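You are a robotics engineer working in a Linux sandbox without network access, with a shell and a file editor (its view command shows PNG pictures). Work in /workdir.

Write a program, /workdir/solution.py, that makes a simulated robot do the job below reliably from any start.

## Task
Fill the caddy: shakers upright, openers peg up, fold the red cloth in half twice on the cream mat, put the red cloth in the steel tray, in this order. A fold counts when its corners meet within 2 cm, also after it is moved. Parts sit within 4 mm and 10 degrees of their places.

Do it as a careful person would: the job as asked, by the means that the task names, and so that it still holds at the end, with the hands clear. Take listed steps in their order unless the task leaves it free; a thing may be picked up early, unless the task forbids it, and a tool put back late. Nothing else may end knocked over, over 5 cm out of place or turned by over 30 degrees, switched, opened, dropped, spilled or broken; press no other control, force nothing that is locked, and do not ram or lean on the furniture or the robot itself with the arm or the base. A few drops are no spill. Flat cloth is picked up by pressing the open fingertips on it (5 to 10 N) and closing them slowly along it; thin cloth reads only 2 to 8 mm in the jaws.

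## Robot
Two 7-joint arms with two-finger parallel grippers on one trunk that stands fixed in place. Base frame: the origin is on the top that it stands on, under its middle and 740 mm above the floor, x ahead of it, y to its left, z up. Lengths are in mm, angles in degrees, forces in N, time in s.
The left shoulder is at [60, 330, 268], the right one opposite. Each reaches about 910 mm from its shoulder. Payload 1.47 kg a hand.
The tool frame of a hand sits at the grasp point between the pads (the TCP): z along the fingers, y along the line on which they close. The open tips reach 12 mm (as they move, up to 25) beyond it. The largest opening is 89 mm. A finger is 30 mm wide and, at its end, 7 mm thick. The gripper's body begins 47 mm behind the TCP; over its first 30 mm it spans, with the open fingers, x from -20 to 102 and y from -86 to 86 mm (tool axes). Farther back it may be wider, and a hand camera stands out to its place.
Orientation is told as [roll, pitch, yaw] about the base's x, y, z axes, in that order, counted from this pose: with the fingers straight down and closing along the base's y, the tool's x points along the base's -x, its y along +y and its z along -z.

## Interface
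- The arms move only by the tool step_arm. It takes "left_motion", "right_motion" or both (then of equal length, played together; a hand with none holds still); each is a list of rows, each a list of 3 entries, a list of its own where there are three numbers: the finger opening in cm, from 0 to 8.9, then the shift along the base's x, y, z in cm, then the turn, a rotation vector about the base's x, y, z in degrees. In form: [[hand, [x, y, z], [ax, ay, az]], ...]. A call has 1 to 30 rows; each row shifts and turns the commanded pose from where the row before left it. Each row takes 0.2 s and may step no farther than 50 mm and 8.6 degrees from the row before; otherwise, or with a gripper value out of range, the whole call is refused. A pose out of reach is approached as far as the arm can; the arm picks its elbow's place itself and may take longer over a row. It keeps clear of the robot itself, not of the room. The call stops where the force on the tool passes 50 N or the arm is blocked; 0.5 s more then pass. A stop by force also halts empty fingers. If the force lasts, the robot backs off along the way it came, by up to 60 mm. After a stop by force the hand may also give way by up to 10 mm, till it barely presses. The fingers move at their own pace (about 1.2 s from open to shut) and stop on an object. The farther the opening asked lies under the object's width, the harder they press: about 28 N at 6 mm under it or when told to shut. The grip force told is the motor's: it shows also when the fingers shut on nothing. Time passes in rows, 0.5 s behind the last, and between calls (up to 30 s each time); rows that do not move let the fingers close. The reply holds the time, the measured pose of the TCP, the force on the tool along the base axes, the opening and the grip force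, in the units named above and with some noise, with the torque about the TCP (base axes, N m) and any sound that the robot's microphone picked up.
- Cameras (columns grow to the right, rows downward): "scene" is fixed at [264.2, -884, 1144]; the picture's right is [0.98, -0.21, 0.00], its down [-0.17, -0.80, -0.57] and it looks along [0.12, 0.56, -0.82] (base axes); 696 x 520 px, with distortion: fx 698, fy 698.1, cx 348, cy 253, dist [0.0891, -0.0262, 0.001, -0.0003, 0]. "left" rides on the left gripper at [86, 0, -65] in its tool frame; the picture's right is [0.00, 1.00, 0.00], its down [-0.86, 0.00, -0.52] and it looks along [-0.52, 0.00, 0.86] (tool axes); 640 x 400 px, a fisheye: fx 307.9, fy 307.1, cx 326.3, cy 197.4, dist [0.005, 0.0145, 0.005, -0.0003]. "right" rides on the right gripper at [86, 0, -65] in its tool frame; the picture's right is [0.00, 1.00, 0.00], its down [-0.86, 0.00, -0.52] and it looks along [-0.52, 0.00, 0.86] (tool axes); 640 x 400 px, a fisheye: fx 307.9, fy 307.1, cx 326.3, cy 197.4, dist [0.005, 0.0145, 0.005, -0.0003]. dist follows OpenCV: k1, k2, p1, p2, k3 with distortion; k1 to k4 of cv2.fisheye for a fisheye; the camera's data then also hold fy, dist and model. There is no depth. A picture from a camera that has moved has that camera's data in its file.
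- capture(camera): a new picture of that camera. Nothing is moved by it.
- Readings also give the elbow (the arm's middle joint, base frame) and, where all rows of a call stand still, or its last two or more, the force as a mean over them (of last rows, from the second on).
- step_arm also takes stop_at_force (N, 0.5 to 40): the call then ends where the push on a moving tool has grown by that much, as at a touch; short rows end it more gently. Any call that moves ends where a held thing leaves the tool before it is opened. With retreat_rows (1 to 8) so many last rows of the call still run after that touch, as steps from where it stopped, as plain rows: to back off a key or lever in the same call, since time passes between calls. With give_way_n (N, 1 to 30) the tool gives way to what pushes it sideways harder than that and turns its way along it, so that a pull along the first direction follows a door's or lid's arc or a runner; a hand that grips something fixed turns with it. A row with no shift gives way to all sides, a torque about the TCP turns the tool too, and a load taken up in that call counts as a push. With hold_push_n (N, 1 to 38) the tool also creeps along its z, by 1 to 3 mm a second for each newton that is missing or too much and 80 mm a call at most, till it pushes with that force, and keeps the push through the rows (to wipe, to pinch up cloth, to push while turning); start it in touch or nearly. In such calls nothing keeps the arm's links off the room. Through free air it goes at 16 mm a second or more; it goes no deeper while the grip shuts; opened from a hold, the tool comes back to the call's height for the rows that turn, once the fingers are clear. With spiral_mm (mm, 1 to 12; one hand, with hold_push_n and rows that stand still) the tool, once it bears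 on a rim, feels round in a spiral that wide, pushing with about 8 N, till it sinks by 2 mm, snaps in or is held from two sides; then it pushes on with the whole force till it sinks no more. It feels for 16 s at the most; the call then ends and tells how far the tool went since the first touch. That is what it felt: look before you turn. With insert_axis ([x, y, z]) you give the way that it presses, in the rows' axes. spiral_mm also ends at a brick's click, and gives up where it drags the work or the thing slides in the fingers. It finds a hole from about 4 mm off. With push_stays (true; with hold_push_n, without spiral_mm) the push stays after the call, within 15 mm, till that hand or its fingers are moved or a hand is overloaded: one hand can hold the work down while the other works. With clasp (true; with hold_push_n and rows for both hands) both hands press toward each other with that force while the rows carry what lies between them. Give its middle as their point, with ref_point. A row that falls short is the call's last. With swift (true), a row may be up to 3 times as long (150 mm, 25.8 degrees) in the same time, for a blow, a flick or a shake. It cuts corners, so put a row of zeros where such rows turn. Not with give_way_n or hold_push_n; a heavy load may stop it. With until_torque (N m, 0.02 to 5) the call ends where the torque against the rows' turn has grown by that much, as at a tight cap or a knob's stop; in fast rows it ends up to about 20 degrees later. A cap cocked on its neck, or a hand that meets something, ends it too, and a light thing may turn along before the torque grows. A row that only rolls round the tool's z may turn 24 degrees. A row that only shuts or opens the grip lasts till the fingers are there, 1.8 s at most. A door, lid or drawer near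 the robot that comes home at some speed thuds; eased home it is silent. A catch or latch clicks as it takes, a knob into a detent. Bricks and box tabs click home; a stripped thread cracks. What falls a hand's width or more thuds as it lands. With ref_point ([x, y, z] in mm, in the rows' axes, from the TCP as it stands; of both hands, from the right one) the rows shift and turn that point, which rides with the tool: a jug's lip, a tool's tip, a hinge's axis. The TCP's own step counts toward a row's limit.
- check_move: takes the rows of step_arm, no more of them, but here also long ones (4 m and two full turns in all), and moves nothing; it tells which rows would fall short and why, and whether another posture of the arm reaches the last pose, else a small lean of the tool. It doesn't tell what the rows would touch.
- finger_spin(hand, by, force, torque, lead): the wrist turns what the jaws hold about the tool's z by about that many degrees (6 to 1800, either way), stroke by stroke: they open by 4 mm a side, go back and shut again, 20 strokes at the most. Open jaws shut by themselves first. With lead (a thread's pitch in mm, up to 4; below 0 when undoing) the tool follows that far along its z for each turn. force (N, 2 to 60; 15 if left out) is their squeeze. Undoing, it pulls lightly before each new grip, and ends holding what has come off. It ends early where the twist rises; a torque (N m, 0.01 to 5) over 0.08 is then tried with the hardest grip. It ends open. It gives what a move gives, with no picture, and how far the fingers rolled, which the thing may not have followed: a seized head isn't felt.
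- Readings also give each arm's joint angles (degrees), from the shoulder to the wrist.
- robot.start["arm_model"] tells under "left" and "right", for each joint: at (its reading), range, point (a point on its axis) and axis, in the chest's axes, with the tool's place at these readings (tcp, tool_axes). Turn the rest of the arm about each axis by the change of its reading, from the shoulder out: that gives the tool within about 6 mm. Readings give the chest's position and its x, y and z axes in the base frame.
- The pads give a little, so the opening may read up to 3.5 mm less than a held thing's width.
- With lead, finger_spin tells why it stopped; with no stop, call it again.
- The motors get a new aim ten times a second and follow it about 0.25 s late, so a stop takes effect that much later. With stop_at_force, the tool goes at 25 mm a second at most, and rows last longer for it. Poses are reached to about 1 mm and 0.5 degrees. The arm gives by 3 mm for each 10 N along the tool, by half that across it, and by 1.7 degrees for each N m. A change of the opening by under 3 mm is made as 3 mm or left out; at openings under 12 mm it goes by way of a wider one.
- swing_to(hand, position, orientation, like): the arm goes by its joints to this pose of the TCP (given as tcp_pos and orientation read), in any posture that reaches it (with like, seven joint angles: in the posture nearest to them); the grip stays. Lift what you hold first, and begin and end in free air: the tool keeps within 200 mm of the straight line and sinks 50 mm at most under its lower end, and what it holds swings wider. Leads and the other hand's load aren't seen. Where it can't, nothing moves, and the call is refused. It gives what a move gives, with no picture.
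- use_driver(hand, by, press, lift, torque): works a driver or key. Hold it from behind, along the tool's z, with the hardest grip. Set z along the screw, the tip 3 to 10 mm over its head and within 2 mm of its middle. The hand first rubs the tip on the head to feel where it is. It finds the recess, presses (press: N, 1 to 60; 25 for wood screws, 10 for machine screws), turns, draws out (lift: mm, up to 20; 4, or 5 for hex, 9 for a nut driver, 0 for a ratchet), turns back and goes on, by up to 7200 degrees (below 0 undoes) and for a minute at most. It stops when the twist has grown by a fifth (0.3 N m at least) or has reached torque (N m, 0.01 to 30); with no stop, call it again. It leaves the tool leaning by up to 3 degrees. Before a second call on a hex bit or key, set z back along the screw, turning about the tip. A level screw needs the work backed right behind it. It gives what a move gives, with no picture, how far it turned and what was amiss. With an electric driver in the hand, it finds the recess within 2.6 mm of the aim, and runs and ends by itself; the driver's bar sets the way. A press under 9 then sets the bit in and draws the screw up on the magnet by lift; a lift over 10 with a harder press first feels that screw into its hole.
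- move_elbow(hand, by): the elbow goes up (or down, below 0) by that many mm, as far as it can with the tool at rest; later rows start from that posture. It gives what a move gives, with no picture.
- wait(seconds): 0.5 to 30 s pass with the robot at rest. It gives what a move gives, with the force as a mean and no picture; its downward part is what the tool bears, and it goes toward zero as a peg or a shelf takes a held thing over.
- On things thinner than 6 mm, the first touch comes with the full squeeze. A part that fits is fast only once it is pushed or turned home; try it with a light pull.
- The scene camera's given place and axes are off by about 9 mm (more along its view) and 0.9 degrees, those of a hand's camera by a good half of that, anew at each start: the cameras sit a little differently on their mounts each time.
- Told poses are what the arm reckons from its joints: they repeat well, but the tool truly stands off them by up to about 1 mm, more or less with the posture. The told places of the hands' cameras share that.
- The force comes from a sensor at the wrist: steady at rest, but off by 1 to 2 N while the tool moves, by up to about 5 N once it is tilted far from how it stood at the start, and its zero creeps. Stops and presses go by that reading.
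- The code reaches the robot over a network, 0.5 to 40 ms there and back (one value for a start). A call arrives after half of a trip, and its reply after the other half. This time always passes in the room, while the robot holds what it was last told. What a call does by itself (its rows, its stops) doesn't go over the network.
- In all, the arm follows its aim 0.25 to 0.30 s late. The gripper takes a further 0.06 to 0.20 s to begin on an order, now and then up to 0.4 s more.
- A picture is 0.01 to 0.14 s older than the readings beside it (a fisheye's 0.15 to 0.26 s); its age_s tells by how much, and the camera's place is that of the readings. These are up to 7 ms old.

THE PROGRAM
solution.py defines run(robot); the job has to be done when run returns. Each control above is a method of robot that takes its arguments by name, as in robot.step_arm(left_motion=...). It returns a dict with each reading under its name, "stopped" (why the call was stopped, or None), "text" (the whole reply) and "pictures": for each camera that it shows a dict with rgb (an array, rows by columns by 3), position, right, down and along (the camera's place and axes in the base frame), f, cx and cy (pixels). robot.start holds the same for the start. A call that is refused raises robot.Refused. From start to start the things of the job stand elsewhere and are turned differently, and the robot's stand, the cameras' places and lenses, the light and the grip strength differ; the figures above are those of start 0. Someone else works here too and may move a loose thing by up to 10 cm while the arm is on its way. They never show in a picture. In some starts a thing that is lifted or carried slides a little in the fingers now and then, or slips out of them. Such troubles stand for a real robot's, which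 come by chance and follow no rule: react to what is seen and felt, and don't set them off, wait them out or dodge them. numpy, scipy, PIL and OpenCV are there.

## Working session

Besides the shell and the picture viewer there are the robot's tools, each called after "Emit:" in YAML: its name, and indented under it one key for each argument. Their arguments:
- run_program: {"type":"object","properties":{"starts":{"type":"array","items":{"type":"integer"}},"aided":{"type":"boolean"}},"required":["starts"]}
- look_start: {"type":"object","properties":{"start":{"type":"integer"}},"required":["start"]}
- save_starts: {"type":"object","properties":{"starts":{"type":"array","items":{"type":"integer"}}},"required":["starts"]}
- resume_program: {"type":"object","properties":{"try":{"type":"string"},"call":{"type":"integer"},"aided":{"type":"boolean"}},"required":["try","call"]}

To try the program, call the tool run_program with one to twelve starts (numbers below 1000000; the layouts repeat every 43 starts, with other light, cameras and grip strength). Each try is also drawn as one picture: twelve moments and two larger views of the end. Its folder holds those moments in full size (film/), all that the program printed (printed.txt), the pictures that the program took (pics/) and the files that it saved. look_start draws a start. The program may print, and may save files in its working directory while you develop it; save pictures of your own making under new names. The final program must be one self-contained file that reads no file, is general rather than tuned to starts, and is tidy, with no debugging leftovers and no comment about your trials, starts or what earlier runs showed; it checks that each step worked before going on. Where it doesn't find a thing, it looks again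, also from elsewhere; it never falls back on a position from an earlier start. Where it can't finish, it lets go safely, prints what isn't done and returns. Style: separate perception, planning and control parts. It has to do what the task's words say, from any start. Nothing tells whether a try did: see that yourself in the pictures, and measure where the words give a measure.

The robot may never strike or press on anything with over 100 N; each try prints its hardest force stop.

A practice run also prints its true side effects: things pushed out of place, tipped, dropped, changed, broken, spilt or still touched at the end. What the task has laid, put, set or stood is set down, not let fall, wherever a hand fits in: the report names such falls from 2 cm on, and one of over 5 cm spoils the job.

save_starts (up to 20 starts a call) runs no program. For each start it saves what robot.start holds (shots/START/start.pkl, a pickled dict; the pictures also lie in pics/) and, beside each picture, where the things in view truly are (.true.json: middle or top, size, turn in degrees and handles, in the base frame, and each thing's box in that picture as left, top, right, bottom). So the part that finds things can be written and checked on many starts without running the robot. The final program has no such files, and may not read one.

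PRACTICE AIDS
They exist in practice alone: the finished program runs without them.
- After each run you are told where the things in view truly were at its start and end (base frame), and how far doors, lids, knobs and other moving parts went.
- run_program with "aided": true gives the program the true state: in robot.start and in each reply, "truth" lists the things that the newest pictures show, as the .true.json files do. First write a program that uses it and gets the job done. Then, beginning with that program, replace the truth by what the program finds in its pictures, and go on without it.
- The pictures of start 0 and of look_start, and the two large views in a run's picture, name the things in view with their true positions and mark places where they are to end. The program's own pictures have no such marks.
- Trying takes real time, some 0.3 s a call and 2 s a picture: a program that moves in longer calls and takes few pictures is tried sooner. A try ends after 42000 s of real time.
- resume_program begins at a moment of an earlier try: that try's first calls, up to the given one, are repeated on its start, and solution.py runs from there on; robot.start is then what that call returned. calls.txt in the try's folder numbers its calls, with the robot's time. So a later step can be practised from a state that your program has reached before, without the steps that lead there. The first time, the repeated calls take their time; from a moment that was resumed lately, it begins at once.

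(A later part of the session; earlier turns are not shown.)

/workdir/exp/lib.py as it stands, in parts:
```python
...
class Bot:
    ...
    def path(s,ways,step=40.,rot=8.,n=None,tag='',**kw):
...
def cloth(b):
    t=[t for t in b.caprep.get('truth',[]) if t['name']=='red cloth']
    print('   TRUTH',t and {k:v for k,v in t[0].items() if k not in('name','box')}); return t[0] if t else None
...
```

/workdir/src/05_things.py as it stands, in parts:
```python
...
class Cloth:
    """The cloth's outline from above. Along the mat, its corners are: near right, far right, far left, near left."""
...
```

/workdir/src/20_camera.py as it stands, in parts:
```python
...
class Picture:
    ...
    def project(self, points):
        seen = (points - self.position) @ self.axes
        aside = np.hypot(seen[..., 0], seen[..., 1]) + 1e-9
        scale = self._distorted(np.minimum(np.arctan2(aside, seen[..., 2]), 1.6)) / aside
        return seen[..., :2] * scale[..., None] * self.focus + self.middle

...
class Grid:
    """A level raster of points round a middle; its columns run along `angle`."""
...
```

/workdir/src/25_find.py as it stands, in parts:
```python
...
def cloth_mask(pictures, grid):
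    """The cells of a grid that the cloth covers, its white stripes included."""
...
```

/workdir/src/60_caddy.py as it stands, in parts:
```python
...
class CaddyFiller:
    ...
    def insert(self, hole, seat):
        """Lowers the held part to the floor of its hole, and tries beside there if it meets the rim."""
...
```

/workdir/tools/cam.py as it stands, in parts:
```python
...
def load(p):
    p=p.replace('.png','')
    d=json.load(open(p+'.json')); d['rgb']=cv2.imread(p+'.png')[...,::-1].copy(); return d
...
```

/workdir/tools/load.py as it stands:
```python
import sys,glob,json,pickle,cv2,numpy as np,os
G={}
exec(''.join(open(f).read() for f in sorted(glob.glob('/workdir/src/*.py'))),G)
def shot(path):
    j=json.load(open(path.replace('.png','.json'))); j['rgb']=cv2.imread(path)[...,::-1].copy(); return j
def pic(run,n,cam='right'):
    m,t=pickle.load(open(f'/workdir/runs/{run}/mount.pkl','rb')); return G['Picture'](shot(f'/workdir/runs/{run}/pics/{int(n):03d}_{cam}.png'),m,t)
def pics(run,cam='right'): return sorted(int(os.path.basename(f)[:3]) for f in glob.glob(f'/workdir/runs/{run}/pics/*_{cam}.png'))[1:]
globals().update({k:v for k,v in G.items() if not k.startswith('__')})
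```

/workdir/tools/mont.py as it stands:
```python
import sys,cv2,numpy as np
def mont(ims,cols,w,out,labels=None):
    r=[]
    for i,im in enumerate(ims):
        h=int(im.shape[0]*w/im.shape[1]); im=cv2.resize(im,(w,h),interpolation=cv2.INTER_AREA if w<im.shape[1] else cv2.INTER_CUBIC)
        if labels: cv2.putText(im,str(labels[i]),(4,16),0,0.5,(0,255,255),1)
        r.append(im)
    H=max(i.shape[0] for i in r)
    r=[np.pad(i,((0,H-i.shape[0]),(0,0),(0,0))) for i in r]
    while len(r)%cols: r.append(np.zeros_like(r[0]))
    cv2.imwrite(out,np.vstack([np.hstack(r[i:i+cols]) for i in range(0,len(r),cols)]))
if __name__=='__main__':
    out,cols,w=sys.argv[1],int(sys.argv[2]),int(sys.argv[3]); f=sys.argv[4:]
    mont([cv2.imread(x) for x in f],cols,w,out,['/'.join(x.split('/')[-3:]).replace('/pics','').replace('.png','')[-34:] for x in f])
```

Emit:
run_program:
  starts: [0,1,2,5,14,22,4,7,9,12,13,23]
  aided: true

```text
start 0: the program ran to its end; ended at 229 s after 113 calls; force stops 0; side effects: none; picture: runs/022_start0/film.png
truly, at the start (base frame, mm): stall caddy middle [351.0, -336.0, 16.0], turned 4.0 degrees; salt shaker middle [154.0, -274.0, 37.0], turned -149.0 degrees; peg opener middle [370.0, -247.0, 9.0], turned -87.0 degrees; mint shaker middle [161.0, -161.0, 37.0], turned 70.0 degrees; peg opener middle [403.0, -177.0, 9.0], turned -82.0 degrees; spice shaker middle [289.0, -251.0, 37.0], turned -92.0 degrees; red cloth middle [421.0, 21.0, 5.0], its own corners [[228.0, 172.0, 5.0], [223.0, -110.0, 6.0], [605.0, -123.0, 5.0], [611.0, 159.0, 5.0]], 100% lying open; cream mat top [429.0, 30.0, 4.0], turned -90.0 degrees; tray top [640.0, -266.0, 4.0], turned -3.0 degrees; steel tray middle [640.0, -266.0,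 10.0], turned -3.0 degrees
truly, at the end (base frame, mm): stall caddy middle [351.0, -336.0, 16.0], turned 4.0 degrees; salt shaker middle [154.0, -274.0, 37.0], turned -149.0 degrees; peg opener middle [370.0, -247.0, 9.0], turned -87.0 degrees; mint shaker middle [161.0, -161.0, 37.0], turned 70.0 degrees; peg opener middle [403.0, -177.0, 9.0], turned -82.0 degrees; spice shaker middle [289.0, -251.0, 37.0], turned -92.0 degrees; red cloth middle [465.0, 112.0, 11.0], its own corners [[347.0, 159.0, 5.0], [347.0, 150.0, 8.0], [395.0, 73.0, 10.0], [377.0, 182.0, 6.0]], 29% lying open; cream mat top [429.0, 30.0, 4.0], turned -90.0 degrees; tray top [640.0, -266.0, 4.0], turned -3.0 degrees; steel tray middle [640.0, -266.0, 10.0], turned -3.0 degrees
! Trying again, because the cloth has moved.
! Trying again, because the cloth has moved.
! Trying again, because the cloth has moved.
! Trying again, because the cloth has moved.
! Trying again, because the cloth has moved.
!! <run_path>.Failure: the cloth did not get into the tray

start 1: the program ran to its end; ended at 247 s after 100 calls; force stops 0; side effects: none; picture: runs/022_start1/film.png
truly, at the start (base frame, mm): stall caddy middle [322.0, -334.0, 16.0], turned -3.0 degrees; salt shaker middle [288.0, -253.0, 37.0], turned -118.0 degrees; peg opener middle [238.0, -163.0, 9.0], turned -92.0 degrees; mint shaker middle [418.0, -244.0, 37.0], turned 16.0 degrees; peg opener middle [349.0, -166.0, 9.0], turned -93.0 degrees; spice shaker middle [129.0, -212.0, 37.0], turned -145.0 degrees; red cloth middle [430.0, 30.0, 5.0], its own corners [[235.0, 179.0, 5.0], [233.0, -104.0, 6.0], [616.0, -113.0, 5.0], [619.0, 170.0, 5.0]], 100% lying open; cream mat top [429.0, 30.0, 4.0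], turned -90.0 degrees; tray top [629.0, -257.0, 4.0], turned 0.0 degrees; steel tray middle [629.0, -257.0, 10.0], turned 0.0 degrees
truly, at the end (base frame, mm): stall caddy middle [322.0, -334.0, 16.0], turned -3.0 degrees; salt shaker middle [288.0, -253.0, 37.0], turned -118.0 degrees; peg opener middle [238.0, -163.0, 9.0], turned -92.0 degrees; mint shaker middle [418.0, -244.0, 37.0], turned 16.0 degrees; peg opener middle [349.0, -166.0, 9.0], turned -93.0 degrees; spice shaker middle [129.0, -212.0, 37.0], turned -145.0 degrees; red cloth middle [472.0, 38.0, 6.0], its own corners [[379.0, 186.0, 7.0], [376.0, -97.0, 8.0], [381.0, -100.0, 5.0], [387.0, 182.0, 5.0]], 53% lying open; cream mat top [429.0, 30.0, 4.0], turned -90.0 degrees; tray top [629.0, -257.0, 4.0], turned 0.0 degrees; steel tray middle [629.0, -257.0, 10.0], turned 0.0 degrees
! Trying again, because the cloth has moved.
! Trying again, because the cloth has moved.
! Trying again, because the cloth has moved.
! Trying again, because the cloth has moved.
!! <run_path>.Failure: the cloth did not fold again

start 2: the program ran to its end; ended at 188 s after 91 calls; force stops 0; side effects: none; picture: runs/022_start2/film.png
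truly, at the start (base frame, mm): stall caddy middle [295.0, -385.0, 16.0], turned -4.0 degrees; salt shaker middle [130.0, -99.0, 37.0], turned -132.0 degrees; peg opener middle [217.0, -232.0, 9.0], turned -117.0 degrees; mint shaker middle [334.0, -289.0, 37.0], turned -165.0 degrees; peg opener middle [366.0, -221.0, 9.0], turned -91.0 degrees; spice shaker middle [399.0, -289.0, 37.0], turned -68.0 degrees; red cloth middle [445.0, -18.0, 5.0], its own corners [[251.0, 132.0, 5.0], [248.0, -150.0, 6.0], [630.0, -161.0, 5.0], [634.0, 121.0, 5.0]], 100% lying open; cream mat top [429.0, -20.0, 4.0], turned -90.0 degrees; tray top [645.0, -325.0, 4.0], turned 1.0 degrees; steel tray middle [645.0, -325.0, 10.0], turned 1.0 degrees
truly, at the end (base frame, mm): stall caddy middle [295.0, -385.0, 16.0], turned -4.0 degrees; salt shaker middle [130.0, -99.0, 37.0], turned -132.0 degrees; peg opener middle [217.0, -232.0, 9.0], turned -117.0 degrees; mint shaker middle [334.0, -289.0, 37.0], turned -165.0 degrees; peg opener middle [366.0, -221.0, 9.0], turned -91.0 degrees; spice shaker middle [399.0, -289.0, 37.0], turned -68.0 degrees; red cloth middle [665.0, -351.0, 9.0], its own corners [[567.0, -277.0, 7.0], [570.0, -288.0, 16.0], [660.0, -401.0, 13.0], [572.0, -287.0, 5.0]], 27% lying open; cream mat top [429.0, -20.0, 4.0], turned -90.0 degrees; tray top [645.0, -341.0, 4.0], turned 3.0 degrees; steel tray middle [645.0, -341.0, 10.0], turned 3.0 degrees
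Done 188.1

start 5: the program ran to its end; ended at 173 s after 78 calls; force stops 0; side effects: none; picture: runs/022_start5/film.png
truly, at the start (base frame, mm): stall caddy middle [278.0, -395.0, 16.0], turned 0.0 degrees; salt shaker middle [130.0, -250.0, 37.0], turned 118.0 degrees; peg opener middle [213.0, -218.0, 9.0], turned -86.0 degrees; mint shaker middle [313.0, -308.0, 37.0], turned -99.0 degrees; peg opener middle [383.0, -227.0, 9.0], turned -86.0 degrees; spice shaker middle [376.0, -291.0, 37.0], turned -57.0 degrees; red cloth middle [387.0, -27.0, 5.0], its own corners [[194.0, 124.0, 5.0], [189.0, -159.0, 6.0], [572.0, -171.0, 5.0], [577.0, 111.0, 5.0]], 100% lying open; cream mat top [379.0, -20.0, 4.0], turned -90.0 degrees; tray top [586.0, -312.0, 4.0], turned 1.0 degrees; steel tray middle [586.0, -312.0, 10.0], turned 1.0 degrees
truly, at the end (base frame, mm): stall caddy middle [278.0, -395.0, 16.0], turned 0.0 degrees; salt shaker middle [130.0, -250.0, 37.0], turned 118.0 degrees; peg opener middle [213.0, -218.0, 9.0], turned -86.0 degrees; mint shaker middle [313.0, -308.0, 37.0], turned -99.0 degrees; peg opener middle [383.0, -227.0, 9.0], turned -86.0 degrees; spice shaker middle [376.0, -291.0, 37.0], turned -57.0 degrees; red cloth middle [387.0, -27.0, 5.0], its own corners [[194.0, 124.0, 5.0], [189.0, -159.0, 6.0], [572.0, -171.0, 5.0], [577.0, 111.0, 5.0]], 100% lying open; cream mat top [379.0, -20.0, 4.0], turned -90.0 degrees; tray top [586.0, -312.0, 4.0], turned 1.0 degrees; steel tray middle [586.0, -312.0, 10.0], turned 1.0 degrees
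! Trying again, because the cloth has moved.
! Trying again, because the cloth has moved.
! Trying again, because the cloth has moved.
! Trying again, because the cloth has moved.
!! <run_path>.Failure: the cloth did not fold in half

start 14: the program ran to its end; ended at 228 s after 110 calls; force stops 0; side effects: none; picture: runs/022_start14/film.png
truly, at the start (base frame, mm): stall caddy middle [275.0, -341.0, 16.0], turned -4.0 degrees; salt shaker middle [131.0, -183.0, 37.0], turned 93.0 degrees; peg opener middle [237.0, -190.0, 9.0], turned -88.0 degrees; mint shaker middle [123.0, -12.0, 37.0], turned -44.0 degrees; peg opener middle [357.0, -197.0, 9.0], turned -112.0 degrees; spice shaker middle [231.0, -244.0, 37.0], turned 91.0 degrees; red cloth middle [380.0, 30.0, 5.0], its own corners [[185.0, 179.0, 5.0], [183.0, -104.0, 6.0], [566.0, -113.0, 5.0], [569.0, 170.0, 5.0]], 100% lying open; cream mat top [379.0, 30.0, 4.0], turned -90.0 degrees; tray top [588.0, -276.0, 4.0], turned 0.0 degrees; steel tray middle [588.0, -276.0, 10.0], turned 0.0 degrees
truly, at the end (base frame, mm): stall caddy middle [275.0, -341.0, 16.0], turned -4.0 degrees; peg opener middle [237.0, -190.0, 9.0], turned -88.0 degrees; peg opener middle [357.0, -198.0, 9.0], turned -112.0 degrees; spice shaker middle [231.0, -244.0, 37.0], turned 91.0 degrees; red cloth middle [604.0, -302.0, 9.0], its own corners [[502.0, -225.0, 7.0], [503.0, -230.0, 8.0], [626.0, -377.0, 16.0], [510.0, -233.0, 5.0]], 27% lying open; cream mat top [379.0, 30.0, 4.0], turned -90.0 degrees; tray top [588.0, -276.0, 4.0], turned 0.0 degrees; steel tray middle [588.0, -276.0, 10.0], turned 0.0 degrees
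! Trying again, because the cloth has moved.
Done 227.6

start 22: the program ran to its end; ended at 187 s after 77 calls; force stops 0; side effects: none; picture: runs/022_start22/film.png
truly, at the start (base frame, mm): stall caddy middle [293.0, -438.0, 16.0], turned -171.0 degrees; salt shaker middle [312.0, -320.0, 37.0], turned -100.0 degrees; peg opener middle [250.0, -263.0, 9.0], turned -92.0 degrees; mint shaker middle [205.0, -329.0, 37.0], turned 113.0 degrees; peg opener middle [394.0, -271.0, 9.0], turned -86.0 degrees; spice shaker middle [410.0, -333.0, 37.0], turned -110.0 degrees; red cloth middle [424.0, -65.0, 5.0], its own corners [[224.0, 76.0, 5.0], [233.0, -206.0, 6.0], [615.0, -200.0, 5.0], [607.0, 82.0, 5.0]], 100% lying open; cream mat top [429.0, -70.0, 4.0], turned -90.0 degrees; tray top [616.0, -355.0, 4.0], turned 0.0 degrees
truly, at the end (base frame, mm): stall caddy middle [293.0, -438.0, 16.0], turned -171.0 degrees; salt shaker middle [312.0, -320.0, 37.0], turned -100.0 degrees; peg opener middle [250.0, -263.0, 9.0], turned -92.0 degrees; mint shaker middle [205.0, -329.0, 37.0], turned 113.0 degrees; peg opener middle [394.0, -271.0, 9.0], turned -86.0 degrees; spice shaker middle [410.0, -333.0, 37.0], turned -110.0 degrees; red cloth middle [424.0, -65.0, 5.0], its own corners [[224.0, 76.0, 5.0], [233.0, -206.0, 6.0], [615.0, -200.0, 5.0], [607.0, 82.0, 5.0]], 100% lying open; cream mat top [429.0, -70.0, 4.0], turned -90.0 degrees; tray top [616.0, -355.0, 4.0], turned 0.0 degrees; steel tray middle [616.0, -355.0, 10.0], turned 0.0 degrees
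! Trying again, because the cloth has moved.
! Trying again, because the cloth has moved.
! Trying again, because the cloth has moved.
! Trying again, because the cloth has moved.
!! <run_path>.Failure: the cloth did not fold in half

start 4: the program ran to its end; ended at 239 s after 116 calls; force stops 0; side effects: none; picture: runs/022_start4/film.png
truly, at the start (base frame, mm): stall caddy middle [479.0, -384.0, 16.0], turned 43.0 degrees; salt shaker middle [402.0, -335.0, 37.0], turned 124.0 degrees; peg opener middle [371.0, -293.0, 9.0], turned -46.0 degrees; mint shaker middle [524.0, -204.0, 37.0], turned -132.0 degrees; peg opener middle [462.0, -198.0, 9.0], turned -44.0 degrees; spice shaker middle [288.0, -362.0, 37.0], turned -140.0 degrees; red cloth middle [354.0, -28.0, 5.0], its own corners [[110.0, -61.0, 5.0], [309.0, -262.0, 6.0], [586.0, 3.0, 5.0], [388.0, 204.0, 5.0]], 100% lying open; cream mat top [353.0, -29.0, 4.0], turned -45.0 degrees; tray top [697.0, -90.0, 4.0], turned 45.0 degrees; steel tray middle [697.0, -90.0, 10.0], turned 45.0 degrees
truly, at the end (base frame, mm): stall caddy middle [479.0, -384.0, 16.0], turned 43.0 degrees; salt shaker middle [402.0, -335.0, 37.0], turned 124.0 degrees; peg opener middle [371.0, -293.0, 9.0], turned -46.0 degrees; mint shaker middle [524.0, -204.0, 37.0], turned -132.0 degrees; peg opener middle [462.0, -198.0, 9.0], turned -44.0 degrees; spice shaker middle [288.0, -362.0, 37.0], turned -140.0 degrees; red cloth middle [716.0, -75.0, 8.0], its own corners [[596.0, -62.0, 7.0], [601.0, -73.0, 8.0], [613.0, -86.0, 10.0], [604.0, -59.0, 5.0]], 28% lying open; cream mat top [353.0, -29.0, 4.0], turned -45.0 degrees; tray top [697.0, -90.0, 4.0], turned 45.0 degrees; steel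 tray middle [697.0, -90.0, 10.0], turned 45.0 degrees
! Trying again, because the cloth has moved.
Done 239.0

start 7: the program ran to its end; ended at 256 s after 116 calls; force stops 0; side effects: none; picture: runs/022_start7/film.png
truly, at the start (base frame, mm): stall caddy middle [538.0, -341.0, 16.0], turned 46.0 degrees; salt shaker middle [411.0, -357.0, 37.0], turned -125.0 degrees; peg opener middle [358.0, -309.0, 9.0], turned -48.0 degrees; mint shaker middle [368.0, -444.0, 37.0], turned 130.0 degrees; peg opener middle [447.0, -216.0, 9.0], turned -50.0 degrees; spice shaker middle [529.0, -228.0, 37.0], turned -153.0 degrees; red cloth middle [342.0, -23.0, 5.0], its own corners [[99.0, -54.0, 5.0], [297.0, -256.0, 6.0], [575.0, 7.0, 5.0], [377.0, 209.0, 5.0]], 100% lying open; cream mat top [353.0, -29.0, 4.0], turned -45.0 degrees; tray top [705.0, -90.0, 4.0], turned 44.0 degrees; steel tray middle [705.0, -90.0, 10.0], turned 44.0 degrees
truly, at the end (base frame, mm): stall caddy middle [538.0, -341.0, 16.0], turned 46.0 degrees; salt shaker middle [411.0, -357.0, 37.0], turned -125.0 degrees; peg opener middle [358.0, -309.0, 9.0], turned -48.0 degrees; mint shaker middle [368.0, -444.0, 37.0], turned 130.0 degrees; peg opener middle [447.0, -216.0, 9.0], turned -50.0 degrees; spice shaker middle [529.0, -228.0, 37.0], turned -153.0 degrees; red cloth middle [719.0, -66.0, 8.0], its own corners [[607.0, -44.0, 7.0], [605.0, -54.0, 8.0], [615.0, -67.0, 10.0], [610.0, -42.0, 5.0]], 28% lying open; cream mat top [353.0, -29.0, 4.0], turned -45.0 degrees; tray top [705.0, -90.0, 4.0], turned 44.0 degrees; steel tray middle [705.0, -90.0, 10.0], turned 44.0 degrees
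! Trying again, because the cloth has moved.
Done 255.8

start 9: the program ran to its end; ended at 204 s after 84 calls; force stops 0; side effects: none; picture: runs/022_start9/film.png
truly, at the start (base frame, mm): stall caddy middle [467.0, -364.0, 16.0], turned 45.0 degrees; salt shaker middle [385.0, -312.0, 37.0], turned -106.0 degrees; peg opener middle [289.0, -312.0, 9.0], turned -55.0 degrees; mint shaker middle [224.0, -370.0, 37.0], turned 53.0 degrees; peg opener middle [401.0, -196.0, 9.0], turned -41.0 degrees; spice shaker middle [481.0, -222.0, 37.0], turned 101.0 degrees; red cloth middle [275.0, -38.0, 5.0], its own corners [[31.0, -64.0, 5.0], [224.0, -270.0, 6.0], [507.0, -13.0, 5.0], [315.0, 193.0, 5.0]], 100% lying open; cream mat top [282.0, -29.0, 4.0], turned -45.0 degrees; tray top [634.0, -94.0, 4.0], turned 44.0 degrees; steel tray middle [634.0, -94.0, 10.0], turned 44.0 degrees
truly, at the end (base frame, mm): stall caddy middle [467.0, -364.0, 16.0], turned 45.0 degrees; salt shaker middle [385.0, -312.0, 37.0], turned -106.0 degrees; peg opener middle [289.0, -312.0, 9.0], turned -55.0 degrees; mint shaker middle [224.0, -370.0, 37.0], turned 53.0 degrees; peg opener middle [401.0, -196.0, 9.0], turned -41.0 degrees; spice shaker middle [481.0, -222.0, 37.0], turned 101.0 degrees; red cloth middle [291.0, 109.0, 8.0], its own corners [[170.0, 103.0, 6.0], [177.0, 94.0, 8.0], [187.0, 86.0, 10.0], [180.0, 108.0, 5.0]], 28% lying open; cream mat top [282.0, -29.0, 4.0], turned -45.0 degrees; tray top [634.0, -94.0, 4.0], turned 44.0 degrees; steel tray middle [634.0, -94.0, 10.0], turned 44.0 degrees
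! Trying again, because the cloth has moved.
!! <run_path>.Failure: a move was refused: it found no way there; nothing moved

start 12: the program ran to its end; ended at 211 s after 89 calls; force stops 0; side effects: none; picture: runs/022_start12/film.png
truly, at the start (base frame, mm): stall caddy middle [421.0, -384.0, 16.0], turned 37.0 degrees; salt shaker middle [223.0, -331.0, 37.0], turned -115.0 degrees; peg opener middle [307.0, -285.0, 9.0], turned -51.0 degrees; mint shaker middle [310.0, -354.0, 37.0], turned 38.0 degrees; peg opener middle [399.0, -234.0, 9.0], turned -46.0 degrees; spice shaker middle [478.0, -192.0, 37.0], turned -29.0 degrees; red cloth middle [276.0, -45.0, 5.0], its own corners [[33.0, -82.0, 5.0], [235.0, -279.0, 6.0], [507.0, -10.0, 5.0], [306.0, 187.0, 5.0]], 100% lying open; cream mat top [282.0, -29.0, 4.0], turned -45.0 degrees; tray top [627.0, -90.0, 4.0], turned 45.0 degrees; steel tray middle [627.0, -90.0, 10.0], turned 45.0 degrees
truly, at the end (base frame, mm): stall caddy middle [421.0, -384.0, 16.0], turned 37.0 degrees; salt shaker middle [223.0, -331.0, 37.0], turned -115.0 degrees; peg opener middle [307.0, -285.0, 9.0], turned -51.0 degrees; mint shaker middle [310.0, -354.0, 37.0], turned 38.0 degrees; peg opener middle [399.0, -234.0, 9.0], turned -46.0 degrees; spice shaker middle [478.0, -192.0, 37.0], turned -29.0 degrees; red cloth middle [290.0, 109.0, 8.0], its own corners [[169.0, 107.0, 7.0], [176.0, 97.0, 8.0], [186.0, 90.0, 10.0], [179.0, 109.0, 5.0]], 28% lying open; cream mat top [282.0, -29.0, 4.0], turned -45.0 degrees; tray top [627.0, -90.0, 4.0], turned 45.0 degrees; steel tray middle [627.0, -90.0, 10.0], turned 45.0 degrees
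! Trying again, because the cloth has moved.
!! <run_path>.Failure: a move was refused: it found no way there; nothing moved

start 13: the program ran to its end; ended at 189 s after 72 calls; force stops 0; side effects: none; picture: runs/022_start13/film.png
truly, at the start (base frame, mm): stall caddy middle [468.0, -302.0, 16.0], turned 45.0 degrees; salt shaker middle [402.0, -210.0, 37.0], turned -121.0 degrees; peg opener middle [309.0, -224.0, 9.0], turned -45.0 degrees; mint shaker middle [304.0, -319.0, 37.0], turned 150.0 degrees; peg opener middle [377.0, -152.0, 9.0], turned -54.0 degrees; spice shaker middle [480.0, -178.0, 37.0], turned 49.0 degrees; red cloth middle [297.0, 48.0, 5.0], its own corners [[55.0, 10.0, 5.0], [258.0, -186.0, 6.0], [528.0, 84.0, 5.0], [326.0, 281.0, 5.0]], 100% lying open; cream mat top [282.0, 42.0, 4.0], turned -45.0 degrees; tray top [645.0, -20.0, 4.0], turned 42.0 degrees; steel tray middle [645.0, -20.0, 10.0], turned 42.0 degrees
truly, at the end (base frame, mm): stall caddy middle [468.0, -302.0, 16.0], turned 45.0 degrees; salt shaker middle [402.0, -210.0, 37.0], turned -121.0 degrees; peg opener middle [309.0, -224.0, 9.0], turned -45.0 degrees; mint shaker middle [304.0, -319.0, 37.0], turned 150.0 degrees; peg opener middle [377.0, -152.0, 9.0], turned -54.0 degrees; spice shaker middle [480.0, -178.0, 37.0], turned 49.0 degrees; red cloth middle [349.0, 121.0, 6.0], its own corners [[172.0, 170.0, 4.0], [356.0, -45.0, 6.0], [400.0, -38.0, 5.0], [195.0, 155.0, 5.0]], 56% lying open; cream mat top [282.0, 42.0, 4.0], turned -45.0 degrees; tray top [645.0, -20.0, 4.0], turned 42.0 degrees; steel tray middle [645.0, -20.0, 10.0], turned 42.0 degrees
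! Trying again, because the cloth has moved.
! Trying again, because the cloth has moved.
!! <run_path>.Failure: a move was stopped: stopped (left hand): the arm was blocked; the commanded pose is now the measured one

start 23: the program ran to its end; ended at 315 s after 147 calls; force stops 0; side effects: none; picture: runs/022_start23/film.png
truly, at the start (base frame, mm): stall caddy middle [326.0, -426.0, 16.0], turned -125.0 degrees; salt shaker middle [386.0, -224.0, 37.0], turned -179.0 degrees; peg opener middle [308.0, -266.0, 9.0], turned -45.0 degrees; mint shaker middle [516.0, -197.0, 37.0], turned 107.0 degrees; peg opener middle [392.0, -137.0, 9.0], turned -42.0 degrees; spice shaker middle [440.0, -181.0, 37.0], turned -36.0 degrees; red cloth middle [301.0, 47.0, 5.0], its own corners [[59.0, 8.0, 5.0], [263.0, -188.0, 6.0], [532.0, 84.0, 5.0], [329.0, 280.0, 5.0]], 100% lying open; cream mat top [282.0, 42.0, 4.0], turned -45.0 degrees; tray top [620.0, -51.0, 4.0], turned 45.0 degrees; steel tray middle [620.0, -51.0, 10.0], turned 45.0 degrees
truly, at the end (base frame, mm): stall caddy middle [326.0, -426.0, 16.0], turned -125.0 degrees; salt shaker middle [386.0, -224.0, 37.0], turned -179.0 degrees; peg opener middle [308.0, -266.0, 9.0], turned -45.0 degrees; mint shaker middle [516.0, -197.0, 37.0], turned 107.0 degrees; peg opener middle [392.0, -137.0, 9.0], turned -42.0 degrees; spice shaker middle [440.0, -181.0, 37.0], turned -36.0 degrees; red cloth middle [351.0, 122.0, 6.0], its own corners [[174.0, 172.0, 4.0], [355.0, -44.0, 6.0], [400.0, -37.0, 5.0], [198.0, 157.0, 5.0]], 56% lying open; cream mat top [282.0, 42.0, 4.0], turned -45.0 degrees; tray top [620.0, -51.0, 4.0], turned 45.0 degrees
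! Trying again, because the cloth has moved.
! Trying again, because the cloth has moved.
! Trying again, because the cloth has moved.
! Trying again, because the cloth has moved.
!! <run_path>.Failure: the cloth did not fold again
```

```bash
cd /workdir; cat > tools/st.py <<'E'
import sys,glob,pickle,numpy as np,itertools
def runs(n): return sorted(glob.glob(f'/workdir/runs/{n}_start*'),key=lambda r:int(r.split('start')[1]))
def I(x): return str(np.round(x).astype(int).tolist()).replace(' ','')
sp=lambda c:max(np.linalg.norm(a-b) for a,b in itertools.combinations(c,2))
def loc(P,pts):
    a=np.radians(P['angle']); return (np.array(pts,float)-P['middle'])[...,:2]@np.array([[np.cos(a),-np.sin(a)],[np.sin(a),np.cos(a)]])
if __name__=='__main__':
  for run in runs(sys.argv[1]):
    try: D=pickle.load(open(run+'/stages.pkl','rb'))
    except Exception: print(run,'-'); continue
    o=run.split('start')[1]+': '+' '.join(f'{k}={v}'.replace(' ','') for k,v in D['v'].items() if k!='start'); last=None; picks=0
    for s in D['S']:
        t=s['tag']
        if t=='lift': o+=f" w{s['w'][0]}/{s['w'][1]}"; picks+=1
        if t[0]!='m' or t=='m0' or 'c' not in s or not picks: continue
        c=s['c']; picks=0
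        if t=='m1': o+=f" |1 L{I(c[0]-c[3])} R{I(c[1]-c[2])}"
        else:
            d=c-c[3]; o+=f" |2 *{sp(c):.0f}/{sp(np.c_[c,s['z']]):.0f}* 0{I(d[0])} 1{I(d[1])} 2{I(d[2])} z{I(s['z'])}"
            if c[3][1]<-100: o+=f" tray{I(loc(s['tray'],s['seen_cloth']))}"
    print(o)
E
python3 tools/st.py 022; grep -h "moved?" runs/022*/out.txt | awk '{printf "%s/%s ",$2,$3}'
```

```text
0: hem=(24,7,6,10) w2.9/3.2 |1 L[-10,2] R[-4,1] w2.1/2.1 |2 *110/111* 0[-30,-23] 1[-30,-32] 2[18,-109] z[5,8,10,6]
1: hem=(27,7,6,10) w2.7/2.7 |1 L[-8,4] R[-5,3]
2: hem=(24,5,6,10) w2.7/2.7 |1 L[-6,4] R[-3,4] w2.4/2.4 |2 *181/181* 0[-7,9] 1[-4,-1] 2[78,-151] z[7,16,16,5] w4.4/25.2 |2 *155/155* 0[-5,10] 1[-2,-1] 2[88,-114] z[7,16,13,5] tray[[-72,-99],[113,-87],[107,50],[-75,49]]
4: hem=(24,7,6,10) w2.3/2.9 |1 L[-11,3] R[-5,1] w2.0/2.0 |2 *25/26* 0[-11,3] 1[-12,-9] 2[-10,-23] z[6,8,10,5] w3.6/24.8 |2 *29/30* 0[-8,4] 1[-12,-8] 2[-13,-26] z[7,8,10,5] tray[[-78,-54],[103,-86],[135,41],[-49,89]]
5: hem=(27,5,6,10)
7: hem=(27,7,6,10) w2.4/2.9 |1 L[-8,4] R[-6,4] w1.9/2.4 |2 *24/24* 0[-8,4] 1[-10,-8] 2[-7,-20] z[7,8,10,5] w3.5/25.3 |2 *25/26* 0[-4,1] 1[-12,-5] 2[-14,-21] z[7,8,10,5] tray[[-83,-36],[96,-82],[139,51],[-50,106]]
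9: hem=(24,7,10,10) w2.9/2.9 |1 L[-11,3] R[-4,2] w2.0/2.3
12: hem=(27,7,10,10) w2.8/2.8 |1 L[-8,4] R[-4,4] w2.0/2.4
13: hem=(27,9,6,10) w2.8/2.8 |1 L[-6,27] R[-36,26]
14: hem=(24,9,6,10) w2.7/2.7 |1 L[-10,3] R[-3,2] w1.9/1.9 |2 *211/211* 0[-9,8] 1[-8,2] 2[100,-173] z[7,8,9,5] w4.9/25.1 |2 *196/196* 0[-8,8] 1[-7,3] 2[116,-144] z[7,8,16,5] tray[[-75,-102],[107,-86],[101,48],[-84,50]]
22: hem=(30,7,6,10)
23: hem=(30,5,6,10) w2.4/2.4 |1 L[-6,28] R[-37,27]
139/11676 387/10147 274/9638 476/5687 499/5775 441/5814 403/5711 0/11951 491/10879 301/9914 391/9914 452/10824 0/11908 433/10167 230/9622 615/12584 0/12223 708/11030 126/11913 851/11756 108/10500 81/5364 107/11908 221/10028 172/5663 914/11706 834/11449 750/11180 770/11119 0/13005 1013/10992 949/10888 515/10302 646/10327 0/11935 369/10754 218/10375 48/5709 388/12623 327/12194 327/12088 325/12155 0/12079 418/10226 237/9589 189/6125 0/12755 349/9945 177/9552 
```

```bash
cd /workdir; cat > /tmp/a.py <<'E'
import sys; sys.path.insert(0,'tools')
from load import *
from mont import mont
import re
ims=[];lab=[]
for s in (5,22,1,0,23,14):
    run=f'022_start{s}'; L=open(f'runs/{run}/out.txt').read().split('\n'); D=pickle.load(open(f'runs/{run}/stages.pkl','rb'))
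    i=[k for k,l in enumerate(L) if 'moved?' in l and int(l.split()[1])>300][-1]; n=int([l for l in L[:i] if 'capture' in l][-1].split()[0][1:])
    st=[x for x in D['S'] if x['n']<n][-1]; cloth=Cloth(st['seen_cloth']); p=pic(run,n)
    g=Grid(cloth.middle,(600,600),2.0); px=p.project(g.points).astype(np.float32); top=cv2.remap(p.shot['rgb'][...,::-1],px[...,0],px[...,1],1)
    m=cloth_mask([p],g); cv2.drawContours(top,cv2.findContours(m.astype(np.uint8),0,1)[0],-1,(0,255,0),1)
    cv2.polylines(top,[np.int32((cloth.corners-g.origin)[:,:2]/2)],True,(255,255,0),1)
    ims+=[top[::-1].copy()]; lab+=[s]
mont(ims,3,450,'view/c.png',lab)
E
python3 /tmp/a.py
```

```text
Traceback (most recent call last):
  File "/tmp/a.py", line 9, in <module>
    st=[x for x in D['S'] if x['n']<n][-1]; cloth=Cloth(st['seen_cloth']); p=pic(run,n)
                                                                             ~~~^^^^^^^
  File "/workdir/tools/load.py", line 7, in pic
    m,t=pickle.load(open(f'/workdir/runs/{run}/mount.pkl','rb')); return G['Picture'](shot(f'/workdir/runs/{run}/pics/{int(n):03d}_{cam}.png'),m,t)
                                                                                      ~~~~^^^^^^^^^^^^^^^^^^^^^^^^^^^^^^^^^^^^^^^^^^^^^^^^^^^^
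  File "/workdir/tools/load.py", line 5, in shot
    j=json.load(open(path.replace('.png','.json'))); j['rgb']=cv2.imread(path)[...,::-1].copy(); return j
                ~~~~^^^^^^^^^^^^^^^^^^^^^^^^^^^^^^
FileNotFoundError: [Errno 2] No such file or directory: '/workdir/runs/022_start22/pics/067_right.json'
```

View /workdir/view/c.png

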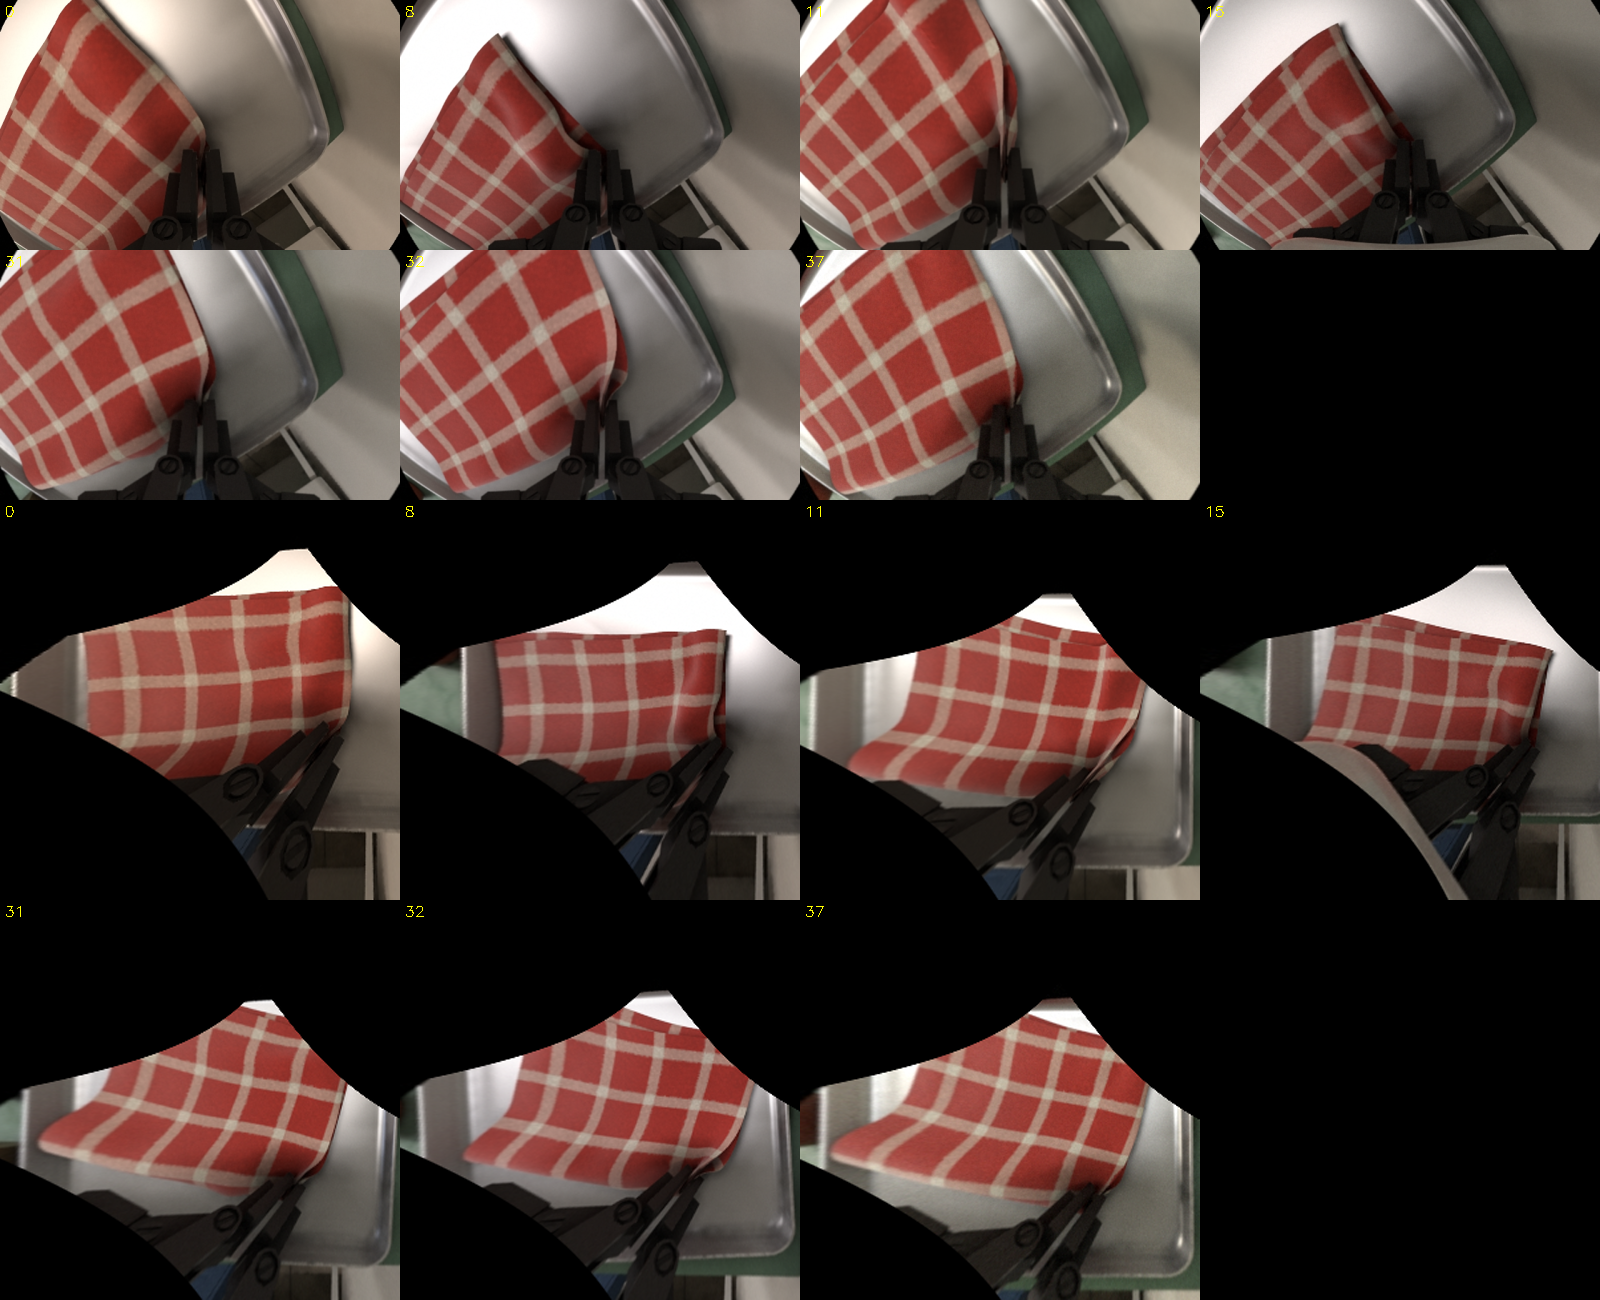

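```bash
cd /workdir; cat >> tools/load.py <<'E'
def captures(run,cam='right'):
    """spy call number -> picture number"""
    ns=[n for n,name,kw,r in pickle.load(open(f'/workdir/runs/{run}/log.pkl','rb')) if name=='capture' and kw['camera']==cam]
    return dict(zip(ns,pics(run,cam)))
def stages(run): return pickle.load(open(f'/workdir/runs/{run}/stages.pkl','rb'))['S']
def stage_pic(run,s,cam='right'):
    c=captures(run,cam); return pic(run,c[max(n for n in c if n<=s['n'])],cam)
def topview(p,g):
    px=p.project(g.points).astype(np.float32); return cv2.remap(p.shot['rgb'][...,::-1],px[...,0],px[...,1],1)
E
sed -i 's/p=pic(run,n)/p=pic(run,captures(run)[n])/' /tmp/a.py; python3 /tmp/a.py; grep -h REFUSED runs/022*/out.txt | sort | uniq -c
```

```text
      1 #84 swing_to REFUSED it found no way there; nothing moved
      1 #89 swing_to REFUSED it found no way there; nothing moved
```

View /workdir/view/c.png

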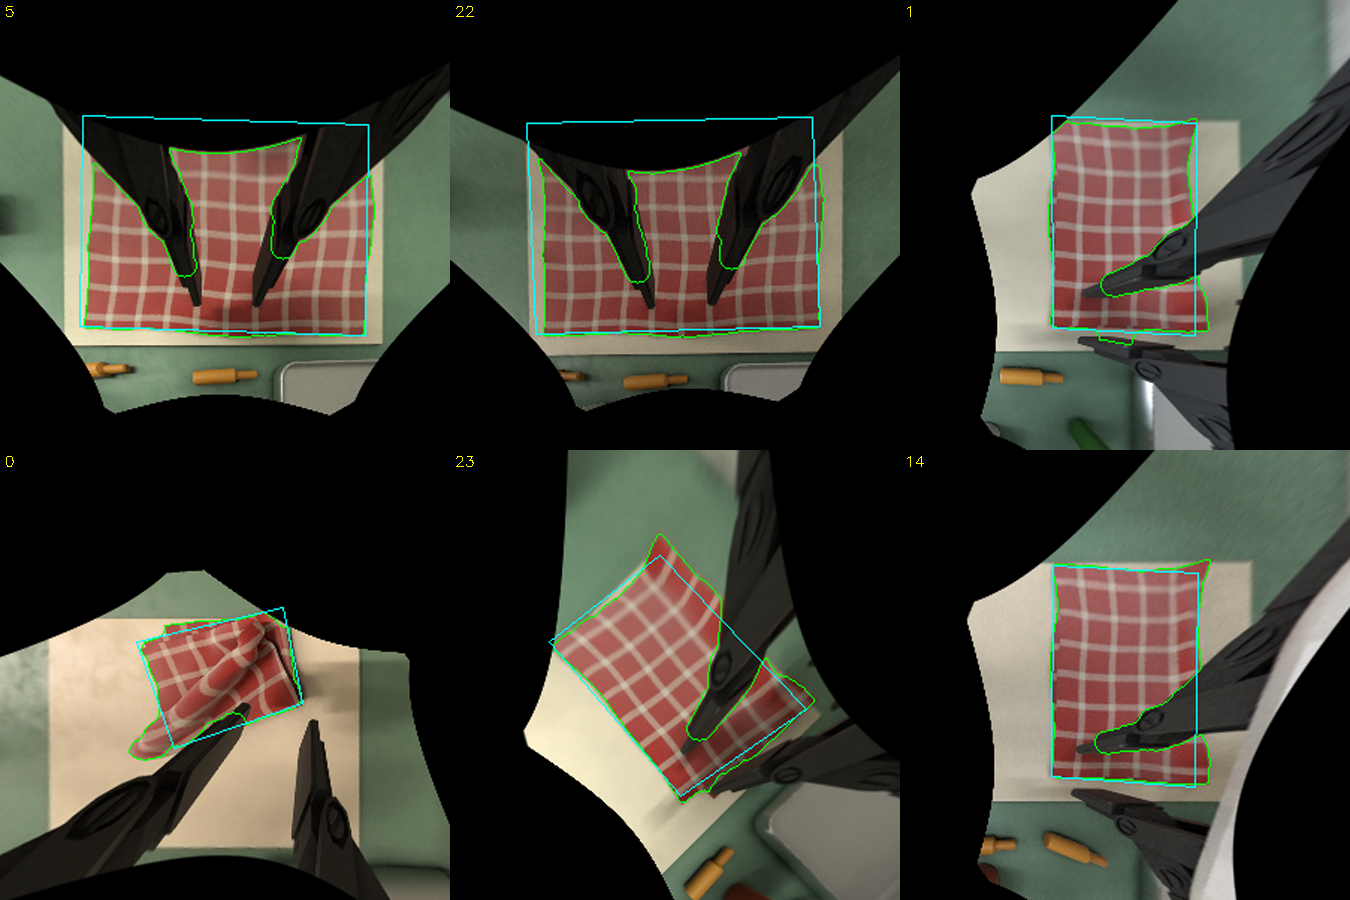

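```bash
cd /workdir; cat > tools/hem.py <<'E'
import sys; sys.path.insert(0,'/workdir/tools')
from load import *
from st import runs,I,loc,sp
from mont import mont
ims=[];lab=[]
for r in runs(sys.argv[1]):
    run=r.split('/')[-1]
    try: D=pickle.load(open(r+'/stages.pkl','rb'))
    except Exception: continue
    S=D['S']; folded=False
    for i,s in enumerate(S):
        if s['tag']=='m1': m1=s
        if s['tag']=='lift' and s['w'][1]<10 and any(x['tag']=='m1' for x in S[:i]):
            pre=S[i-1]; seen=loc(s['mat'],s['seen_cloth']); c=pre['c'] if 'c' in pre else m1['c']
            rel=lambda s:np.c_[s['c']-s['tips'][0],s['z']]
            o=f"{run[9:]} {D['v'].get('hem')} w{s['w'][0]}/{s['w'][1]} seen0: c1{I(c[1]-seen[0])} c2{I(c[2]-seen[0])} tip{I(pre['tips'][0]-seen[0])}"
            for x in S[i:i+3]:
                if x['tag'] in('lift','top','laid'): o+=f" |{x['tag']} 1{I(rel(x)[1])} 2{I(rel(x)[2])}"+(f" sl{I(x['c'][3]-c[3])}" if x['tag']!='laid' else f" 3{I(rel(x)[3][:2])}")
                if x['tag']=='top': o+=' aim'+(I(loc(x['mat'],x['seen'])-x['c'][3]-(seen[3]-c[3])) if x['seen'] is not None else 'None')
            print(o)
            p=stage_pic(run,s); ims.append(p.shot['rgb'][130:,170:490,::-1].copy()); lab.append(f"{run[9:]} {s['w'][0]}")
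mont(ims,4,400,'/workdir/view/c.png',lab)
E
python3 tools/hem.py 022
```

```text
0 (24, 7, 6, 10) w2.1/2.1 seen0: c1[-8,0] c2[-4,-1] tip[21,7] |lift 1[-28,-1,36] 2[-22,-11,27] sl[1,5] |top 1[-28,1,89] 2[-2,-38,13] sl[0,3] aim[-24,-21] |laid 1[-28,1,20] 2[7,-70,10] 3[8,39]
2 (24, 5, 6, 10) w2.4/2.4 seen0: c1[-1,3] c2[2,-1] tip[21,5] |lift 1[-15,-1,36] 2[-16,-36,6] sl[1,1] |top 1[-15,1,91] 2[72,-117,5] sl[1,1] aim[-1,2] |laid 1[-15,1,19] 2[69,-133,21] 3[-12,13]
4 (24, 7, 6, 10) w2.0/2.0 seen0: c1[1,0] c2[6,-1] tip[21,7] |lift 1[-20,-1,35] 2[-15,-1,31] sl[4,11] |top 1[-20,1,91] 2[-16,-1,86] sl[4,11] aim[-4,-2] |laid 1[-20,2,21] 2[-16,-2,17] 3[-7,23]
7 (27, 7, 6, 10) w1.9/2.4 seen0: c1[0,2] c2[6,-1] tip[21,7] |lift 1[-21,0,36] 2[-15,0,31] sl[4,13] |top 1[-20,2,92] 2[-16,-1,87] sl[4,12] aim[-3,-1] |laid 1[-20,2,20] 2[-16,-1,16] 3[-10,21]
9 (24, 7, 10, 10) w2.0/2.3 seen0: c1[-1,1] c2[3,-1] tip[21,7] |lift 1[-22,0,36] 2[-19,0,31] sl[4,14] |top 1[-22,1,90] 2[-19,-1,85] sl[4,14] aim[-2,1] |laid 1[-22,2,21] 2[-19,-2,16] 3[-9,20]
12 (27, 7, 10, 10) w2.0/2.4 seen0: c1[2,0] c2[6,-4] tip[21,6] |lift 1[-19,0,37] 2[-16,0,31] sl[6,13] |top 1[-19,2,92] 2[-16,-1,86] sl[6,14] aim[-3,0] |laid 1[-19,2,22] 2[-16,-1,17] 3[-7,21]
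13 (27, 9, 6, 10) w2.8/2.8 seen0: c1[-9,0] c2[373,-2] tip[188,15] |lift 1[-182,-1,6] 2[151,-26,5] sl[-24,-8] |laid 1[-191,3,6] 2[-155,-24,5] 3[-163,257]
14 (24, 9, 6, 10) w1.9/1.9 seen0: c1[-2,0] c2[1,-2] tip[21,7] |lift 1[-22,-2,49] 2[-13,-34,5] sl[1,3] |top 1[-22,4,103] 2[79,-124,5] sl[0,2] aim[-3,3] |laid 1[-23,4,33] 2[95,-152,11] 3[-8,18]
```

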